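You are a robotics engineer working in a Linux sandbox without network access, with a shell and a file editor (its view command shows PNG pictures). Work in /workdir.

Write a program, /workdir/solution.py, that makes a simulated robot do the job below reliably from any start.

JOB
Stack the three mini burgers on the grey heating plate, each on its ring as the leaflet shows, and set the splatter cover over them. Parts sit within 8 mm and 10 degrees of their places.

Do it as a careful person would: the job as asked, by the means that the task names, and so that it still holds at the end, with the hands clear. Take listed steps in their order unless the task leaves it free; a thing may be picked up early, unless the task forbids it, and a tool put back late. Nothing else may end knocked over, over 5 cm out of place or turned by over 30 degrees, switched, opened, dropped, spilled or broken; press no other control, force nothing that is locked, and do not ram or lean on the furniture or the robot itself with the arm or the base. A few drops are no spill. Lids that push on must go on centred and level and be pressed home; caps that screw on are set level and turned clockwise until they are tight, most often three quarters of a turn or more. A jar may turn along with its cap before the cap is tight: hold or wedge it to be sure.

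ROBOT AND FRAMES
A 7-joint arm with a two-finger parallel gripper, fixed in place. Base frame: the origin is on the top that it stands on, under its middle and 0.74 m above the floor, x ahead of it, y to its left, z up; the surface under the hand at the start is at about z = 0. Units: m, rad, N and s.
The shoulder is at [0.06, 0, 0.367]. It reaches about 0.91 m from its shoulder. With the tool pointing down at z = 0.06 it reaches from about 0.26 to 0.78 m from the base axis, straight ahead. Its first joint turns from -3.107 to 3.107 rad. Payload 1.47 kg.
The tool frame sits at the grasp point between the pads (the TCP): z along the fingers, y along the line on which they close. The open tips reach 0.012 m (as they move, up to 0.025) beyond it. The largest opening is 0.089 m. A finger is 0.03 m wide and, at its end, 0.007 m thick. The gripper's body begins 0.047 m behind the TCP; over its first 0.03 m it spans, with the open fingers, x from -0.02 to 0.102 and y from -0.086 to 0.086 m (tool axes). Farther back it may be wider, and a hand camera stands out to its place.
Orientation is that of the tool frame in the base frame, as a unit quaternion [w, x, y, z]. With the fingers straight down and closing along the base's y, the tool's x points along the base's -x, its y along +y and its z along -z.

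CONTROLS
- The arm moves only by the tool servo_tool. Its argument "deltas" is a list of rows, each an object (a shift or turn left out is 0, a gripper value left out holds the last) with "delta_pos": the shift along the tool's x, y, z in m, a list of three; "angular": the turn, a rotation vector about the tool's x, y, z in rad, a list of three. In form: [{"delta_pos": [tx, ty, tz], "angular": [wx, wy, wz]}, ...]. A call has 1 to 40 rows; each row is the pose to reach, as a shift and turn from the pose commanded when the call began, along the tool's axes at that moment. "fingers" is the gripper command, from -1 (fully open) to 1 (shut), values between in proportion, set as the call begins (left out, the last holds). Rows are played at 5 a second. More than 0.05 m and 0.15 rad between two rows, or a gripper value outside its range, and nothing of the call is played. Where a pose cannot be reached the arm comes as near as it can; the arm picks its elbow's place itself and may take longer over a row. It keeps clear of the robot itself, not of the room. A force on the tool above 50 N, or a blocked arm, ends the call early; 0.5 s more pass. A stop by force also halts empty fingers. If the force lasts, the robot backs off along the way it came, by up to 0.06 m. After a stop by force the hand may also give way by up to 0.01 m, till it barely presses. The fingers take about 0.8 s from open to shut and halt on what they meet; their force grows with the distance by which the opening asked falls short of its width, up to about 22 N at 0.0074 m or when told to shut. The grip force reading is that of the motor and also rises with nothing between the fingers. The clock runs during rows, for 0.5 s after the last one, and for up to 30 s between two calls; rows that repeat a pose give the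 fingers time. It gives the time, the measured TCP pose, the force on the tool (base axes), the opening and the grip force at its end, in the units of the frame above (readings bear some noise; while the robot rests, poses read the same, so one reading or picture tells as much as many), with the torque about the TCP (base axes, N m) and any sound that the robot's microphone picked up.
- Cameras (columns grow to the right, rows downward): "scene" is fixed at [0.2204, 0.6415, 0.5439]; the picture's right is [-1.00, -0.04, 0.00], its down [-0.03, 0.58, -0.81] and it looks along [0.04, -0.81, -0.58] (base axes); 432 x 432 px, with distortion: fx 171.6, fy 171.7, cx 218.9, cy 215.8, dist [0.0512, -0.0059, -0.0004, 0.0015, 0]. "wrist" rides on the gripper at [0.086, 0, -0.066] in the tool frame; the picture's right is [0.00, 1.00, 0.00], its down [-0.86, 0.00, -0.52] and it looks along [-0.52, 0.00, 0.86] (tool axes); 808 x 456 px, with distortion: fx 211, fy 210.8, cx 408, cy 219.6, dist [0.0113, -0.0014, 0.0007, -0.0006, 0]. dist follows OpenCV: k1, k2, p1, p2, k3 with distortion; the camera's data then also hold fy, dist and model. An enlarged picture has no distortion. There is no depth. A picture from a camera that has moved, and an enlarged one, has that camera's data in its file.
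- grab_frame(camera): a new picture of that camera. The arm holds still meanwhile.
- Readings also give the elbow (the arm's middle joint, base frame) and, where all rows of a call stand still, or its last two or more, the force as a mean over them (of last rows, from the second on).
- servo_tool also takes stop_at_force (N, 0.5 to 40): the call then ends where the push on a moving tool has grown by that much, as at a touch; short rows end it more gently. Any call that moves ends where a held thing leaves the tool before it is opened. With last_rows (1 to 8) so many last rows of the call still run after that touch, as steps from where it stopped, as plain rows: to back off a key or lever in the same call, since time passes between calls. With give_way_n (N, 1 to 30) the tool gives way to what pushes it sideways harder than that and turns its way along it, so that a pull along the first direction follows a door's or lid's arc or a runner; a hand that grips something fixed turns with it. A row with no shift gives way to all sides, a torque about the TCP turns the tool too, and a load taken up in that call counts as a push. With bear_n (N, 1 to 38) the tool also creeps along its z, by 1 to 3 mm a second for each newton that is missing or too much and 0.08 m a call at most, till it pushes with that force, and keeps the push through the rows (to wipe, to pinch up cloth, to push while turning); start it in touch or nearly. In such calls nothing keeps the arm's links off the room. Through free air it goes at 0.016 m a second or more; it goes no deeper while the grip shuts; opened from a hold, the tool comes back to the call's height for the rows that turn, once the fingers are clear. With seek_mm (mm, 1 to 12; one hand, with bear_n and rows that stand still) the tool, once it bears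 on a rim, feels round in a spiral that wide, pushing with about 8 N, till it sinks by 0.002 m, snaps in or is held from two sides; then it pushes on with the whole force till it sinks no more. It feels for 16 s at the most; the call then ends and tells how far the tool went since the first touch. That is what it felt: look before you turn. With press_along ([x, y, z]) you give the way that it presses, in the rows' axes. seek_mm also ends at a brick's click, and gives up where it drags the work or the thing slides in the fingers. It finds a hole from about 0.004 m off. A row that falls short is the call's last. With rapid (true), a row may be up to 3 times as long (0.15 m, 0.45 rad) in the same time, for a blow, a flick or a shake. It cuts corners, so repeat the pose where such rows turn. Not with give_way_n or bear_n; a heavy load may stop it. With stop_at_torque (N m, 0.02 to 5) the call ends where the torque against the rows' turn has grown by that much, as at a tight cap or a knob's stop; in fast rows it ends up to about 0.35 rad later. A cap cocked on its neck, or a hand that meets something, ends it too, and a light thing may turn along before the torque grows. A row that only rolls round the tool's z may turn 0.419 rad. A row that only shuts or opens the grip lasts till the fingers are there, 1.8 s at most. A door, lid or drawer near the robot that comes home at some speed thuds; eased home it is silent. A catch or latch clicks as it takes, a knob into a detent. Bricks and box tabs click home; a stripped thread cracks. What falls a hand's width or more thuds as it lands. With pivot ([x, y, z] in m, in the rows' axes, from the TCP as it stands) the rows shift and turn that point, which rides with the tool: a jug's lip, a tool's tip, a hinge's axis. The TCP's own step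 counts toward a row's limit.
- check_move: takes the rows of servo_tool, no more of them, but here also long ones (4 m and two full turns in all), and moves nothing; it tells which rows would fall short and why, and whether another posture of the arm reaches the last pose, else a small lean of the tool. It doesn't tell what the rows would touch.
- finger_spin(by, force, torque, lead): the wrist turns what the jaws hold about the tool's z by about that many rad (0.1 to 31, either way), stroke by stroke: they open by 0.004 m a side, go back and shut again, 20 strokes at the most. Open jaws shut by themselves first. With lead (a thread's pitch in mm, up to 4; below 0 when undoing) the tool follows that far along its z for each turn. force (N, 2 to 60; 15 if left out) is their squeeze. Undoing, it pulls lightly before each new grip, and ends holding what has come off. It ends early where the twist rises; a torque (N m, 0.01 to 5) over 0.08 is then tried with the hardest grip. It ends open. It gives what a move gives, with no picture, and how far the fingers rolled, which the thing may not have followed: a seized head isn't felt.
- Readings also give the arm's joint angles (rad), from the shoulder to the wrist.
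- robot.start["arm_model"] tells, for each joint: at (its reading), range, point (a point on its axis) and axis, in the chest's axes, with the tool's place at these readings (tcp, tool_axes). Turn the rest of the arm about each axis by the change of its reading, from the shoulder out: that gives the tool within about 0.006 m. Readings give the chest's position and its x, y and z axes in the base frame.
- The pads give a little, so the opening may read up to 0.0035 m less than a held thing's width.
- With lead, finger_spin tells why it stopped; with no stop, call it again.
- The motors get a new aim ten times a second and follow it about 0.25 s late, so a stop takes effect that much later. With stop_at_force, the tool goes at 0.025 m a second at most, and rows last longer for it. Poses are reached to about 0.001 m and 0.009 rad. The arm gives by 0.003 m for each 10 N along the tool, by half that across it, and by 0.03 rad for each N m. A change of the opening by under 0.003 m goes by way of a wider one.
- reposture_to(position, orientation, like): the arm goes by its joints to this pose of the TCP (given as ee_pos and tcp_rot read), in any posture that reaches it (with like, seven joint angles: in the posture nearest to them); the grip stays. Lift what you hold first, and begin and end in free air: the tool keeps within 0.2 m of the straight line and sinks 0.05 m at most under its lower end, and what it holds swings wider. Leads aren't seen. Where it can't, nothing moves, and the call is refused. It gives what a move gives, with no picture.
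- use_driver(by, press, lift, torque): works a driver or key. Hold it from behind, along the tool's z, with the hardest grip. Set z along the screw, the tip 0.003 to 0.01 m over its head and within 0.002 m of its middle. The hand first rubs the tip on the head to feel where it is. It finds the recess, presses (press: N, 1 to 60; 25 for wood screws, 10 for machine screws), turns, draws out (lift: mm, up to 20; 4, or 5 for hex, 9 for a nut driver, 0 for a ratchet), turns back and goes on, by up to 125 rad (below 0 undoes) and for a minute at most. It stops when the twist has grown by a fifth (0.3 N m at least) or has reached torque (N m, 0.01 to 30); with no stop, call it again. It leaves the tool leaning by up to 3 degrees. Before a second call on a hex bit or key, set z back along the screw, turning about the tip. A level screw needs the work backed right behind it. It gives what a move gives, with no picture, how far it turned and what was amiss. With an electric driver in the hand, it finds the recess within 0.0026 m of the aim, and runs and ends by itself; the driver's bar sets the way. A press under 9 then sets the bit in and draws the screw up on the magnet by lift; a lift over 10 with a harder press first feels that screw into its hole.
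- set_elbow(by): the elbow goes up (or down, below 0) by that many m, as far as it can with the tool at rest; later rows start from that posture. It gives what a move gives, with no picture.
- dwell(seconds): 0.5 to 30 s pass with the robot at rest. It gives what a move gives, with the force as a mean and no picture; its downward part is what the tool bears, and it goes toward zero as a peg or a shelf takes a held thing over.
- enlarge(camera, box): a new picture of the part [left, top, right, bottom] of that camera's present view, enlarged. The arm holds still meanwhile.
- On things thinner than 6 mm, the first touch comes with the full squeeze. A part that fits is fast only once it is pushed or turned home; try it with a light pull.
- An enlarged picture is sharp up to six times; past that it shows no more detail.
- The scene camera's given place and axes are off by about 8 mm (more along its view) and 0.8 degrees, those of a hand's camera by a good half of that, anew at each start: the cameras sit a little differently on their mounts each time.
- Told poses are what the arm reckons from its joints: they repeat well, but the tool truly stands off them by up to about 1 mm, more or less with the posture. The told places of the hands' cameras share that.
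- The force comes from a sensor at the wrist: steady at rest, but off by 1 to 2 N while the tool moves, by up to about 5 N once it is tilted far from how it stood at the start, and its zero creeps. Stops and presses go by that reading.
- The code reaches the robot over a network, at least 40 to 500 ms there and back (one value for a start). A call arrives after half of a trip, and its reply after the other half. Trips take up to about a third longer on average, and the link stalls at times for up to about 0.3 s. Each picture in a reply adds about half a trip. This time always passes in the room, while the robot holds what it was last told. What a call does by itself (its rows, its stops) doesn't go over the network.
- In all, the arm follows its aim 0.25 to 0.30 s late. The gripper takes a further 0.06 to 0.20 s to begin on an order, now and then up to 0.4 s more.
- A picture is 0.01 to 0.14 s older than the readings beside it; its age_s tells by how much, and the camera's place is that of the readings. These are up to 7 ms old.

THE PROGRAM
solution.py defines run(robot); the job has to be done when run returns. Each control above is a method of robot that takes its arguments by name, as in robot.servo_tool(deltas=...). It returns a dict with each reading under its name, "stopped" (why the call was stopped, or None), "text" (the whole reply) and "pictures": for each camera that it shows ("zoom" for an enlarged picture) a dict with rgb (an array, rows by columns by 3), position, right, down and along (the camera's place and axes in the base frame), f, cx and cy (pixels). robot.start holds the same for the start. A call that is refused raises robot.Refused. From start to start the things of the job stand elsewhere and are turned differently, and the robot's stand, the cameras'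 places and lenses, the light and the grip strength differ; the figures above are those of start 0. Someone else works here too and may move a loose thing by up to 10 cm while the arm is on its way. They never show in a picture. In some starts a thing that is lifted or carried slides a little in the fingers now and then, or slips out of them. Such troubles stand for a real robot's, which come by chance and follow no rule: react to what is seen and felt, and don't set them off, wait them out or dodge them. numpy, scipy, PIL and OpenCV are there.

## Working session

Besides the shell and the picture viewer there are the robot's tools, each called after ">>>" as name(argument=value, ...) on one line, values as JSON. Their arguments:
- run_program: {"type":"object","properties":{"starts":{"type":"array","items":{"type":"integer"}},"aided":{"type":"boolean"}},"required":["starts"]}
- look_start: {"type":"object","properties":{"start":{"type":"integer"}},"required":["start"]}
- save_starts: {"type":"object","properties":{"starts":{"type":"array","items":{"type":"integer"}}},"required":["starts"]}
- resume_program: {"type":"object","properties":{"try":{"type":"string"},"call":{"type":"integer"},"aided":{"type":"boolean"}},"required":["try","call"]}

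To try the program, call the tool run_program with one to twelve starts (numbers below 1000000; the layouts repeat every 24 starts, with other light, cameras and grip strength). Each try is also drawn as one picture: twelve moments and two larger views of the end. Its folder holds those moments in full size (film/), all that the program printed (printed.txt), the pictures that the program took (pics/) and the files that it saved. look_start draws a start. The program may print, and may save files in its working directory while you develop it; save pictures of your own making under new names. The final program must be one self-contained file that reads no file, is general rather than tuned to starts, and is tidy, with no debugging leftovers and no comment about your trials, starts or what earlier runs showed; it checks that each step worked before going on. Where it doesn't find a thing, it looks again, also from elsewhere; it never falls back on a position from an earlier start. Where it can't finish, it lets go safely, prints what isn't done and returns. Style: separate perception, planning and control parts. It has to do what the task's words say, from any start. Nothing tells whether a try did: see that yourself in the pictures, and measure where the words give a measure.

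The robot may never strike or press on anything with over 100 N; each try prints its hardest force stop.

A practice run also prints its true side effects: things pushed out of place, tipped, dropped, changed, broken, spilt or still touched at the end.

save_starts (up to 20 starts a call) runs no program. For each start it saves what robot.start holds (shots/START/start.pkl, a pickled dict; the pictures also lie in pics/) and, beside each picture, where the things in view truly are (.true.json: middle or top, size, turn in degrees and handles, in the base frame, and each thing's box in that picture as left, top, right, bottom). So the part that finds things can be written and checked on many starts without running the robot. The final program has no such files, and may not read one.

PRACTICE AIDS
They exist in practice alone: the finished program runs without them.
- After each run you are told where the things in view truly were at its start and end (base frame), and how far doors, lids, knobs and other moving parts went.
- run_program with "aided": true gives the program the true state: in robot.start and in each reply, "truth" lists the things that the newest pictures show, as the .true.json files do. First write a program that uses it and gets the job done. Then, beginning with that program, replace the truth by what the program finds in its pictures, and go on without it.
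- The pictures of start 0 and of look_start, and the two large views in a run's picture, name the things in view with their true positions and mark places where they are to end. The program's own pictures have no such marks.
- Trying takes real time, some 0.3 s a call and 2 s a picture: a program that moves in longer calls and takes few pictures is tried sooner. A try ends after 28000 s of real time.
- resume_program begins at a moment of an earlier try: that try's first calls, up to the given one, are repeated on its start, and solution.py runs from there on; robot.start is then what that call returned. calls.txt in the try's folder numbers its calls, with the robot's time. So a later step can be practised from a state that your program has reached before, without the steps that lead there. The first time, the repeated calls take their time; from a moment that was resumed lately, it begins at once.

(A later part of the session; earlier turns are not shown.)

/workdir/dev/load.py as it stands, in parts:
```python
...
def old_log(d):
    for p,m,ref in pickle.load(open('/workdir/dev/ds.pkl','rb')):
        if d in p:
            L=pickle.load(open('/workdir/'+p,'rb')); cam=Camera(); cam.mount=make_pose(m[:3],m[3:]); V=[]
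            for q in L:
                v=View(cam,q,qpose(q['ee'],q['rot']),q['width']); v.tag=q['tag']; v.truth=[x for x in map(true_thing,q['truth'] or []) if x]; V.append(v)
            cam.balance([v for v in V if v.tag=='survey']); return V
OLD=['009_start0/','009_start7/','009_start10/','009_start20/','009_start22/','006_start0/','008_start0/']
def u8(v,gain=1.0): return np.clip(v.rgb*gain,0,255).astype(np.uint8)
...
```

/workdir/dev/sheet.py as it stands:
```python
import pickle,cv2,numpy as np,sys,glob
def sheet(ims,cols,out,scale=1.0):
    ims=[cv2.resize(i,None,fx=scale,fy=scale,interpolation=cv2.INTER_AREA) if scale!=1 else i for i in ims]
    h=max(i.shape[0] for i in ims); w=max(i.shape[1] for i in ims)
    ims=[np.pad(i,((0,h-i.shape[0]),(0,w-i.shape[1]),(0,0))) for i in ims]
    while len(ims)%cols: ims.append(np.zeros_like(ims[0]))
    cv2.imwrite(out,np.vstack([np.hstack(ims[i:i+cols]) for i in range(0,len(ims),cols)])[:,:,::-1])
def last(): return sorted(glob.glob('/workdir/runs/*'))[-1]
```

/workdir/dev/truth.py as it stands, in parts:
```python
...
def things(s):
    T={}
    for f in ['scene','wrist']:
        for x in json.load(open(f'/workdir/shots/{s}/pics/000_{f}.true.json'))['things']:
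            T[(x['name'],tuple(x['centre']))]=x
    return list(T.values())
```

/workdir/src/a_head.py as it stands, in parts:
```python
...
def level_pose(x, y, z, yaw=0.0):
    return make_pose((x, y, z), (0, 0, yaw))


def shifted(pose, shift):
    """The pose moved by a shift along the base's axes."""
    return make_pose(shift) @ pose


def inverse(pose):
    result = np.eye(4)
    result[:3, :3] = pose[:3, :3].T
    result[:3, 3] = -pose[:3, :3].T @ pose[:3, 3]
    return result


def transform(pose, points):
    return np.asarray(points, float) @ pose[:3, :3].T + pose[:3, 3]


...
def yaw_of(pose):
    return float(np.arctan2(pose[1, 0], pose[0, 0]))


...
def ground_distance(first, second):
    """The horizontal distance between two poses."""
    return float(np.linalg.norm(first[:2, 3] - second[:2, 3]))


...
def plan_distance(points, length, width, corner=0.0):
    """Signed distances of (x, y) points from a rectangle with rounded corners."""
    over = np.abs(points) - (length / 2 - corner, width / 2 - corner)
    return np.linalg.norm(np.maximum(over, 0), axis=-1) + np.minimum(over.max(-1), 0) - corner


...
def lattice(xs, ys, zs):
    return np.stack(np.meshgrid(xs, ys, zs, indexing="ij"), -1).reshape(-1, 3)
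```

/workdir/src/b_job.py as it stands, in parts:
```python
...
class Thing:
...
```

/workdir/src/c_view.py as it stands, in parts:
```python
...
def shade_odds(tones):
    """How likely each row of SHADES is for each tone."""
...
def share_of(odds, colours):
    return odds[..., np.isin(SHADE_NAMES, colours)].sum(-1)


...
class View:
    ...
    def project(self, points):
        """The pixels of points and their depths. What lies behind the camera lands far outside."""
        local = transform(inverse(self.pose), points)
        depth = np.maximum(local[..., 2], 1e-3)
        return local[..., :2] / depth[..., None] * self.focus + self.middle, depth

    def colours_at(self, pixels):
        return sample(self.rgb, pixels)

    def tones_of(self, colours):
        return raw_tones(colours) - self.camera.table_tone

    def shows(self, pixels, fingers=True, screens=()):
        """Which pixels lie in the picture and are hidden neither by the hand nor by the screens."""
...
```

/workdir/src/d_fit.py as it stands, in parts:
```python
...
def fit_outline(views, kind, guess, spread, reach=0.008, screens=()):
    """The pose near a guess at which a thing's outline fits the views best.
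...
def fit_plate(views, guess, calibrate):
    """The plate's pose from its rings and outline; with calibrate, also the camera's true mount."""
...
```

```bash
cd /workdir; cat > src/e_search.py <<'E'


# =============================================================================
# Perception: finding things
# =============================================================================

CELL = 0.004
CELLS = np.stack(np.meshgrid(np.arange(-0.3, 1.0, CELL), np.arange(-0.96, 0.96, CELL), [0.0],
                             indexing="ij"), -1)[:, :, 0]
FLAT = (0.01, 0.01, 0.0003, 0.002, 0.002, 0.1)      # the spread of a thing that stands level


class Chart:
    """The shades on a level plane, as the views show them together."""

    def __init__(self, views, z, screens=()):
        points = CELLS + (0, 0, z)
        total = np.zeros(points.shape[:2] + (len(SHADES),), np.float32)
        weight = np.full(points.shape[:2], 1e-3, np.float32)
        for view in views:
            pixels = view.project(points)[0]
            shown = view.shows(pixels, screens=screens)
            rays = view.pose[:3, 3] - points[shown]
            trust = (rays[:, 2] / np.linalg.norm(rays, axis=1)) ** 4 / (rays ** 2).sum(1)
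            total[shown] += shade_odds(view.tones_of(view.colours_at(pixels)[shown])) * trust[:, None]
            weight[shown] += trust
        self.odds = total / weight[..., None]
        self.seen = weight > 0.02

    def share(self, *colours):
        return share_of(self.odds, colours)

    def table(self):
        """The cells on the table: those within the hull of its green."""
        green = cv2.erode((self.share("table") > 0.5).astype(np.uint8), np.ones((7, 7)))
        cells = np.zeros_like(green)
        if green.any():
            cv2.fillConvexPoly(cells, cv2.convexHull(cv2.findNonZero(green)), 1)
        return cells > 0


def stencil(size, yaw=0.0):
    """The (x, y) of a square of cells about a middle, in axes turned by yaw."""
    steps = np.arange(-int(size / CELL), int(size / CELL) + 1) * CELL
    grid = lattice(steps, steps, [0]).reshape(len(steps), len(steps), 3)
    return transform(level_pose(0, 0, 0, -yaw), grid)[..., :2]


def response(shares, inner, outer):
    """By how much the shares under the inner stencil exceed those under the outer, for each cell."""
    kernel = inner / inner.sum() - outer / outer.sum()
    return cv2.filter2D(shares.astype(np.float32), -1, kernel.astype(np.float32),
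                        borderType=cv2.BORDER_CONSTANT)


def best_match(shares, allowed, yaws, pattern):
    """The level pose and the score of the best match of a pattern, which makes stencils for a yaw."""
    best = (-1.0, None)
    for yaw in yaws:
        scores = np.where(allowed, response(shares, *pattern(yaw)), -1)
        cell = np.unravel_index(scores.argmax(), scores.shape)
        if scores[cell] > best[0]:
            best = (scores[cell], level_pose(*CELLS[cell], yaw))
    return best[::-1]


def find_slab(chart, kind, allowed):
    """The rough pose of a flat rectangular thing, or None."""
    def pattern(yaw):
        distance = plan_distance(stencil(0.21, yaw), *kind.boxes[0][3:5])
        return distance < 0, (distance > 0.004) & (distance < 0.024)

    pose, score = best_match(chart.share(*kind.colours) * allowed, allowed,
                             np.radians(np.arange(0, 180, 3)), pattern)
    return pose if score > 0.3 else None


def find_leaflet(chart, allowed):
    """The rough pose of the leaflet, from the straight foot at which the table's green ends."""
    def pattern(yaw):
        x, y = np.moveaxis(stencil(0.26, yaw), -1, 0)
        paper = (np.abs(x) < LEAFLET.width / 2) & (y > 0) & (y < 0.05)
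        return paper, ~paper & (np.abs(x) < LEAFLET.width / 2 + 0.04) & (y > -0.025) & (y < 0.05)

    paper = chart.share("white", "crumb", "grey") * allowed
    pose, score = best_match(paper, allowed, np.radians(np.arange(-180, 1, 3)), pattern)
    return pose if score > 0.2 else None


def find_cover(views, allowed, screens):
    """The rough pose of the clear cover: its red knob, then the turn of the veil about it."""
    distance = np.linalg.norm(stencil(0.04), axis=-1)
    knob, score = best_match(Chart(views, KNOB_FOOT + 0.015, screens).share(*KNOB.colours), allowed,
                             [0], lambda _: (distance < 0.012, (distance > 0.026) & (distance < 0.036)))
    if score < 0.3:
        return None
    knob = fit_outline(views, KNOB, shifted(knob, (0, 0, KNOB_FOOT)), FLAT, screens=screens).pose

    def pattern(yaw):
        distance = plan_distance(stencil(0.18, yaw), *COVER.boxes[0][3:5])
        return distance < 0, (distance > 0.004) & (distance < 0.03)

    at_knob = np.abs(CELLS - knob[:3, 3])[..., :2].max(-1) <= CELL / 2
    veil = Chart(views, KNOB_FOOT / 2, screens).share(*COVER.colours)
    turned, _ = best_match(veil, at_knob, np.radians(np.arange(0, 180, 2)), pattern)
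    return level_pose(*knob[:2, 3], 0, yaw_of(turned))


def find_parts(chart, allowed):
    """Where the chart shows parts, best first, as (score, kind, rough pose)."""
    distance = np.linalg.norm(stencil(0.05), axis=-1)
    around = (distance > 0.036) & (distance < 0.046)
    peaks = []
    for kind in PARTS:
        inner = (distance < 0.024) & (distance > (0.014 if kind is ONION else -1))
        scores = np.where(allowed, response(chart.share(*kind.colours), inner, around), 0)
        tops = (scores > 0.2) & (scores == cv2.dilate(scores, np.ones((9, 9))))
        peaks += [(float(scores[tuple(cell)]), kind, level_pose(*CELLS[tuple(cell)]))
                  for cell in np.argwhere(tops)]
    found = []
    for peak in sorted(peaks, key=lambda peak: -peak[0]):
        if all(ground_distance(peak[2], other[2]) > 0.035 for other in found):
            found.append(peak)
    return found
E
cat > /tmp/v.py <<'E'
exec(open('/workdir/dev/load.py').read())
ims=[]
SCR=lattice((-0.215,0.135),(-0.13,0.22),(0,0.1))
for d in OLD[:5]:
    V=old_log(d); S=[v for v in V if v.tag=='survey']; C=[v for v in V if v.tag=='calib']; cam=C[0].camera; cam.mount=np.eye(4)
    T={(t.kind.name,tuple(t.centre)):t for v in V[:9] for t in v.truth}
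    t0=time.time(); ch=Chart(S,0.008); ok=ch.table()&(Thing(STAND,np.eye(4)).distance(CELLS)>0)
    P=find_slab(ch,PLATE,ok); f=fit_plate(S+C,P,True); print(d,'plate',P[:2,3],f.pose[:2,3],f.support,time.time()-t0)
    ch=Chart(S+C,0.008,[SCR]); things=[Thing(PLATE,f.pose)]
    for k in (BUN_BOARD,FILLING_BOARD):
        P=find_slab(ch,k,ok); f=fit_outline(S+C,k,P,FLAT,0.012,[SCR]); things.append(Thing(k,f.pose)); print(k.name,P[:2,3],f.pose[:2,3],np.degrees(yaw_of(f.pose)),f.support)
    free=ok&np.all([t.distance(CELLS+(0,0,0.003))>0.01 for t in things],0)
    L=find_leaflet(Chart(S,0.0,[SCR]),free); print('leaflet',transform(L,[0,0.096,0]),np.degrees(yaw_of(L)))
    scr=[SCR,transform(L,np.vstack([lattice((-.215,.215),(-.005,.193),[0]),lattice((-.215,.215),(.096,),[.27])]))]
    Cv=find_cover(S+C,free,scr); f=fit_outline(S+C,COVER,Cv,(.001,.001,.0003,.002,.002,.1),0.012,scr); print('cover',Cv[:2,3],np.degrees(yaw_of(Cv)),f.pose[:2,3],np.degrees(yaw_of(f.pose)),f.support)
    ch=Chart(S+C,0.018,scr); F=find_parts(ch,ok)
    out=[]
    for s,k,p in F:
        t=min([t for t in T.values() if t.kind in PARTS],key=lambda t:ground_distance(t.pose,p)); dd=ground_distance(t.pose,p)
        out.append('%s %.2f %s'%(k.name[:7],s,'%.0f'%(dd*1000) if t.kind is k and dd<0.02 else 'FALSE %s %s'%(t.kind.name if dd<.03 else '',p[:2,3])))
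    print(out,time.time()-t0)
    v=S[2]; im=u8(v)
    for P in [transform(t.pose,t.kind.outline) for t in things]+scr+[transform(f.pose,COVER.outline)]:
        cv2.polylines(im,[cv2.convexHull(v.project(P)[0].astype(np.int32))],True,(255,0,255),1)
    ims.append(im)
sheet(ims,2,'dev/a.png')
E
python /tmp/v.py
```

```text
009_start0/ plate [ 0.28 -0.2 ] [ 0.2733 -0.2002] 0.8953367875647669 1.3166589736938477
bun board [0.288 0.164] [0.2864 0.1662] 88.26922244500368 0.42907801418439717
filling board [ 0.328 -0.52 ] [ 0.3286 -0.5202] 89.98677030785808 0.5266187050359712
leaflet [ 0.6439 -0.141   0.    ] -93.0
cover [ 0.439  -0.2108] 104.0 [ 0.4386 -0.2101] 103.26520472441969 0.7614138438880707
['cheddar 1.00 2', 'cheddar 1.00 2', 'cheddar 1.00 2', 'bun bas 0.99 4', 'bun bas 0.97 5', 'patty 0.95 4', 'patty 0.94 2', 'chicken 0.91 7', 'tomato  0.91 11', 'bun bas 0.91 2', 'patty 0.91 8', 'bun top 0.86 4', 'onion r 0.78 7', 'bun top 0.77 6', 'bun top 0.73 6', 'bun top 0.22 FALSE  [0.22  0.136]'] 5.34638237953186
009_start7/ plate [0.32  0.108] [0.3288 0.1133] 0.7547738693467336 1.2382187843322754
bun board [0.088 0.324] [0.0871 0.3234] 136.15481956384724 0.6067193675889329
filling board [ 0.564 -0.1  ] [ 0.5646 -0.1005] 135.13382417668285 0.5555555555555556
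leaflet [0.5759 0.3679 0.    ] -45.0
cover [0.4554 0.2562] 136.0 [0.4545 0.2564] 136.6166411320033 0.8577777777777778
['bun bas 1.00 2', 'bun bas 0.99 3', 'cheddar 0.97 1', 'cheddar 0.96 3', 'cheddar 0.96 2', 'patty 0.94 5', 'bun bas 0.94 8', 'tomato  0.92 8', 'patty 0.89 5', 'chicken 0.88 2', 'bun top 0.87 2', 'patty 0.84 6', 'bun top 0.83 6', 'onion r 0.77 3', 'bun top 0.77 2'] 5.5055906772613525
009_start10/ plate [ 0.296 -0.256] [ 0.292  -0.2557] 0.8820459290187892 1.2040040493011475
bun board [0.296 0.084] [0.2964 0.087 ] 88.55080924520828 0.5631578947368421
filling board [ 0.34  -0.596] [ 0.3395 -0.6011] 93.95834631466496 0.5421348314606742
leaflet [ 0.672 -0.264  0.   ] -90.0
cover [ 0.4267 -0.2324] 94.0 [ 0.4265 -0.2324] 93.46849854038767 0.7141162514827996
['cheddar 1.00 2', 'bun bas 1.00 3', 'cheddar 1.00 1', 'cheddar 1.00 0', 'bun bas 0.97 4', 'bun bas 0.94 2', 'patty 0.92 6', 'tomato  0.91 7', 'chicken 0.89 6', 'bun top 0.88 2', 'onion r 0.88 6', 'patty 0.88 8', 'bun top 0.87 3', 'patty 0.83 6', 'bun top 0.76 4', 'bun top 0.21 FALSE  [0.236 0.124]'] 5.357524156570435
009_start20/ plate [0.288 0.256] [0.2847 0.2574] 0.8381443298969072 1.190962791442871
bun board [0.308 0.568] [0.3077 0.5742] 90.24984380243903 0.520949720670391
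filling board [ 0.328 -0.068] [ 0.3278 -0.0713] 89.62026402017614 0.5819209039548022
leaflet [0.6599 0.239  0.    ] -93.0
cover [0.4519 0.2673] 106.0 [0.4521 0.2671] 105.32823066876259 0.7537878787878788
['bun bas 1.00 4', 'bun bas 0.99 7', 'bun bas 0.98 4', 'cheddar 0.97 3', 'cheddar 0.97 3', 'cheddar 0.96 3', 'patty 0.95 2', 'patty 0.92 1', 'tomato  0.92 3', 'bun top 0.87 5', 'bun top 0.83 6', 'chicken 0.83 7', 'patty 0.82 6', 'onion r 0.78 2', 'bun top 0.76 7'] 5.456794023513794
009_start22/ plate [0.288 0.148] [0.2874 0.1553] 0.8080229226361032 1.328087329864502
bun board [0.184 0.516] [0.1829 0.5186] 84.56171964908805 0.5952045133991537
filling board [ 0.328 -0.168] [ 0.3267 -0.1705] 90.15202607368393 0.5504358655043586
leaflet [0.6315 0.226  0.    ] -96.00000000000001
cover [0.4355 0.1519] 92.0 [0.4353 0.1517] 90.34428533845492 0.7330623306233063
['bun bas 0.99 4', 'cheddar 0.98 3', 'patty 0.98 1', 'cheddar 0.97 3', 'cheddar 0.97 3', 'patty 0.95 4', 'bun bas 0.95 5', 'patty 0.93 6', 'tomato  0.89 3', 'chicken 0.87 1', 'bun top 0.83 6', 'bun top 0.81 2', 'bun top 0.71 4', 'onion r 0.63 1', 'bun top 0.31 FALSE bun base [0.168 0.076]', 'patty 0.22 FALSE  [0.664 0.824]'] 5.816585540771484
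```

View /workdir/dev/a.png

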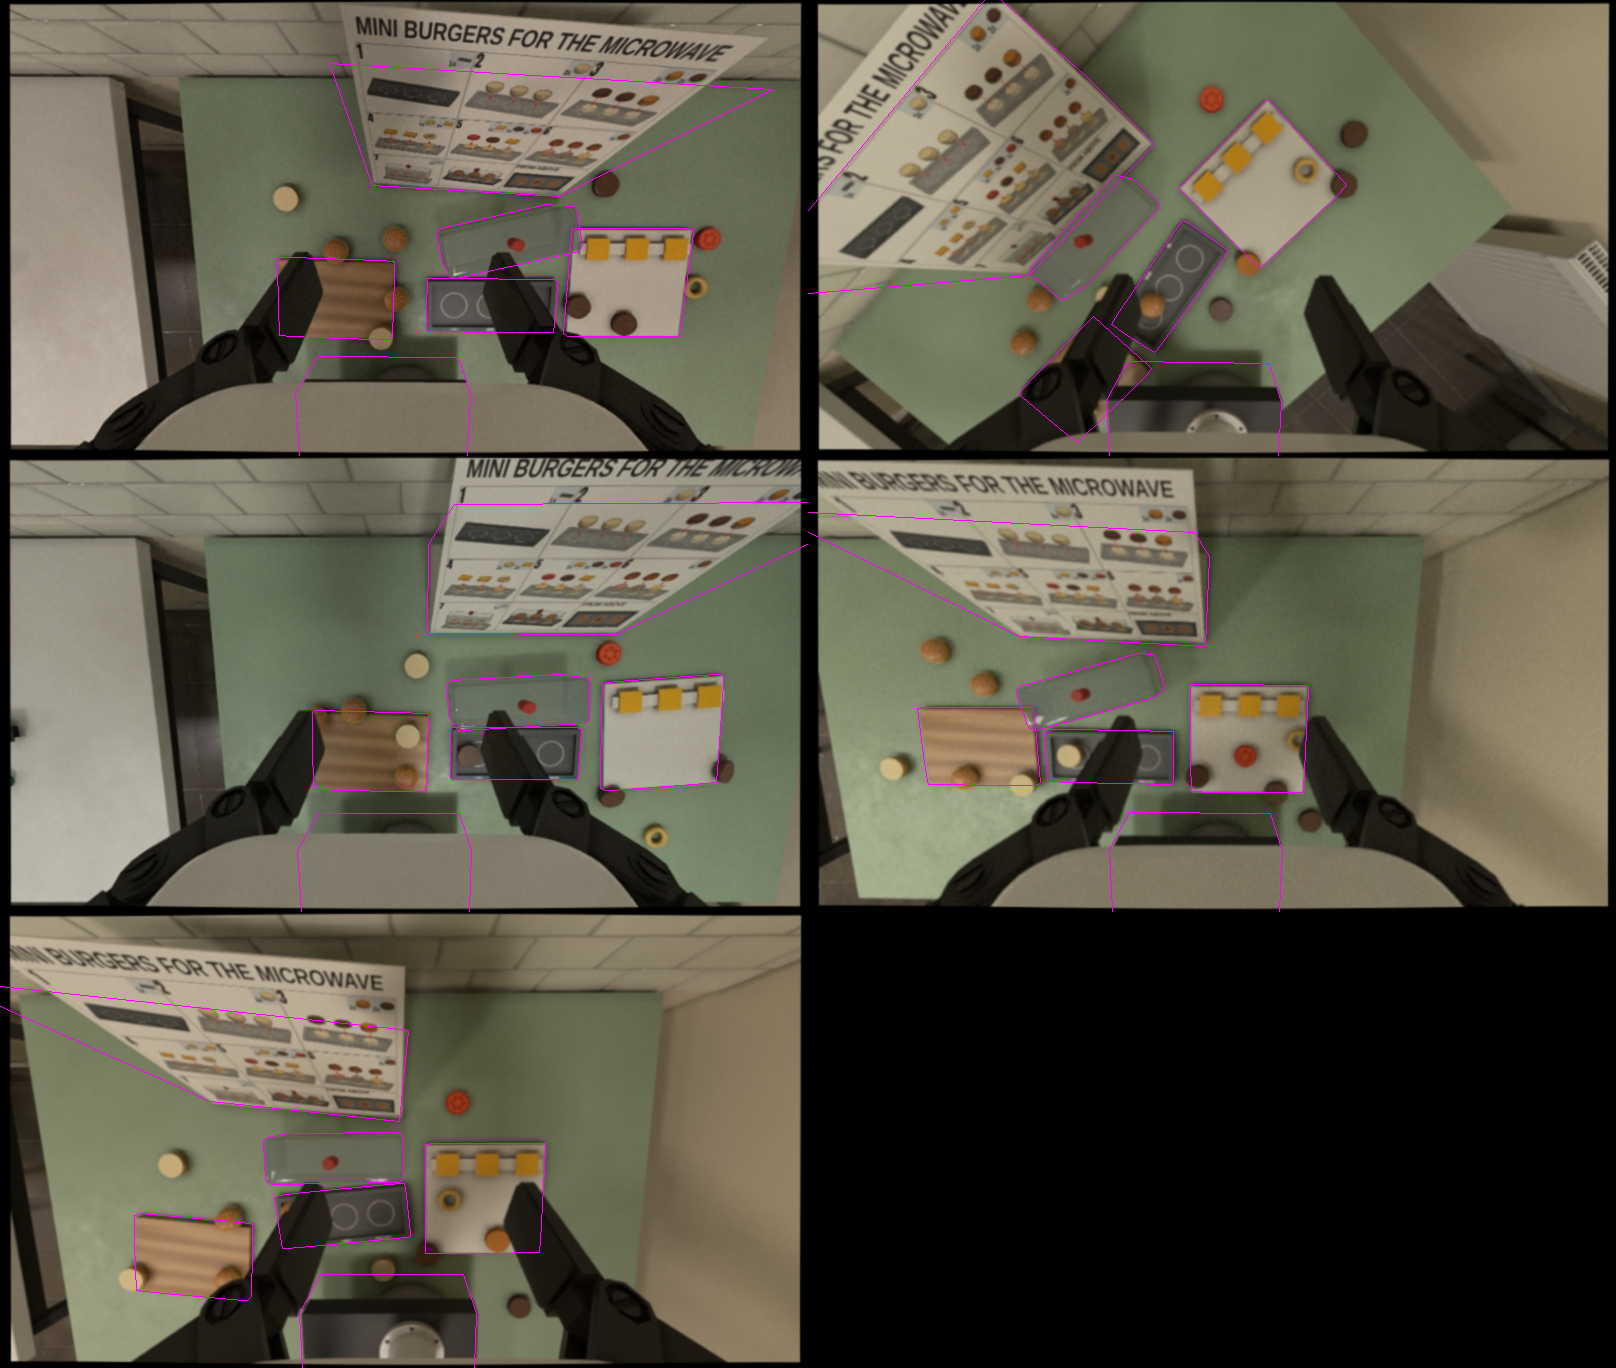

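```bash
cd /workdir
cat > /tmp/v.py <<'E'
exec(open('/workdir/dev/load.py').read())
V=old_log(OLD[0]); L=[t for v in V for t in v.truth if t.kind is LEAFLET][0]
v=V[2]
def ray(v,uv,z):
    C=v.pose; d=C[:3,:3]@np.r_[(np.array(uv)-v.middle)/v.focus,1]; return C[:3,3]+d*(z-C[2,3])/d[2]
for uv,z in (((343,6),.265),((768,39),.265),((373,184),0),((560,195),0)): print(transform(inverse(L.pose),ray(v,uv,z)))
E
python /tmp/v.py; cat runs/009_start0/printed.txt | tail -30 | cut -c1-220
```

```text
[-0.2045  0.1498  0.265 ]
[0.2056 0.1425 0.265 ]
[-0.2142 -0.0025  0.    ]
[ 0.2126 -0.0018  0.    ]
 62.1 [0.5234, 0.2694, 0.0897] [0.0, 0.969, 0.248, 0.003] F [0.0, 0.0, 0.2] w 0.0699 g 0.0 None None
 63.2 [0.5241, 0.2672, 0.0434] [0.002, 0.969, 0.246, -0.001] F [0.3, -0.2, 0.2] w 0.0699 g 0.0 None None
 64.6 [0.5243, 0.2685, 0.0236] [0.002, 0.969, 0.246, 0.0] F [0.2, -0.1, 0.5] w 0.0699 g 0.1 None None
ask 0.054 fing -0.213 65.8 [0.5242, 0.2684, 0.0235] [-0.003, 0.969, 0.246, 0.0] F [0.1, 0.0, 0.0] w 0.054 g 0.8 None None
ask 0.053 fing -0.191 67.5 [0.5241, 0.2683, 0.0237] [-0.003, 0.969, 0.246, 0.0] F [0.1, -0.1, 0.3] w 0.0533 g 0.8 stopped in row 1: the held thing left the tool; the commanded pose is now the measured one None
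ask 0.052 fing -0.169 68.8 [0.5241, 0.2683, 0.024] [-0.003, 0.969, 0.246, 0.0] F [0.1, -0.3, 0.8] w 0.0533 g 2.9 stopped in row 1: the held thing left the tool; the commanded pose is now the measured one None
ask 0.051 fing -0.146 70.5 [0.5242, 0.2684, 0.0238] [-0.003, 0.969, 0.246, 0.0] F [0.0, 0.0, 0.0] w 0.0522 g 0.7 stopped in row 1: the held thing left the tool; the commanded pose is now the measured one None
ask 0.05 fing -0.124 72.3 [0.5238, 0.2686, 0.0232] [-0.003, 0.969, 0.246, 0.0] F [-0.4, 0.1, 1.1] w 0.0522 g 4.6 stopped in row 1: the held thing left the tool; the commanded pose is now the measured one None
fing -0.573 73.5 [0.5236, 0.2683, 0.023] [-0.003, 0.969, 0.246, 0.0] F [0.2, -0.1, 0.1] w 0.0703 g 0.0 None None
 74.9 [0.5236, 0.2679, 0.1496] [0.001, 0.969, 0.247, 0.0] F [0.0, -0.1, -0.3] w 0.0703 g 0.0 None None
 79.4 [0.4329, 0.0265, 0.0902] [0.001, 0.921, 0.389, 0.0] F [0.1, 0.0, 0.0] w 0.0703 g 0.1 None None
 80.4 [0.4325, 0.0257, 0.0437] [-0.004, 0.921, 0.389, 0.0] F [0.1, -0.1, 0.1] w 0.0703 g 0.0 None None
 82.0 [0.4337, 0.0258, 0.0232] [0.0, 0.922, 0.388, -0.001] F [-0.1, 0.0, 0.1] w 0.0703 g 0.0 None None
ask 0.054 fing -0.213 83.2 [0.4338, 0.0258, 0.0232] [0.0, 0.922, 0.388, -0.001] F [0.1, 0.1, 0.1] w 0.0544 g 0.1 None None
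ask 0.053 fing -0.191 84.5 [0.4338, 0.0258, 0.0232] [0.0, 0.922, 0.388, -0.001] F [0.1, 0.1, 0.2] w 0.0529 g 0.1 None None
ask 0.052 fing -0.169 85.9 [0.4338, 0.0258, 0.0233] [0.0, 0.922, 0.388, 0.0] F [0.4, 0.0, 0.6] w 0.0522 g 0.0 None None
ask 0.051 fing -0.146 87.3 [0.4338, 0.0259, 0.0234] [0.0, 0.922, 0.388, 0.0] F [0.2, 0.0, 0.7] w 0.0511 g 0.2 None None
ask 0.05 fing -0.124 88.6 [0.4339, 0.0259, 0.0236] [-0.001, 0.922, 0.388, 0.0] F [0.3, 0.1, 1.0] w 0.0496 g 0.1 None None
ask 0.049 fing -0.101 89.4 [0.4339, 0.0259, 0.0236] [-0.001, 0.922, 0.388, 0.0] F [0.4, 0.0, 0.9] w 0.0496 g 0.0 None None
ask 0.048 fing -0.079 90.8 [0.4338, 0.0258, 0.0241] [0.001, 0.922, 0.388, 0.0] F [-0.1, -0.5, 1.1] w 0.0477 g 0.0 None None
ask 0.046 fing -0.034 92.1 [0.4335, 0.026, 0.0241] [0.0, 0.921, 0.389, 0.0] F [-1.1, 0.6, 2.3] w 0.0462 g 0.2 None None
fing -0.573 93.3 [0.4335, 0.0259, 0.0229] [0.0, 0.921, 0.389, 0.0] F [0.0, -0.2, 0.1] w 0.0696 g 0.0 None None
 94.8 [0.4317, 0.0263, 0.1505] [0.0, 0.921, 0.389, 0.001] F [0.2, -0.1, 0.3] w 0.0696 g 0.1 None None
```

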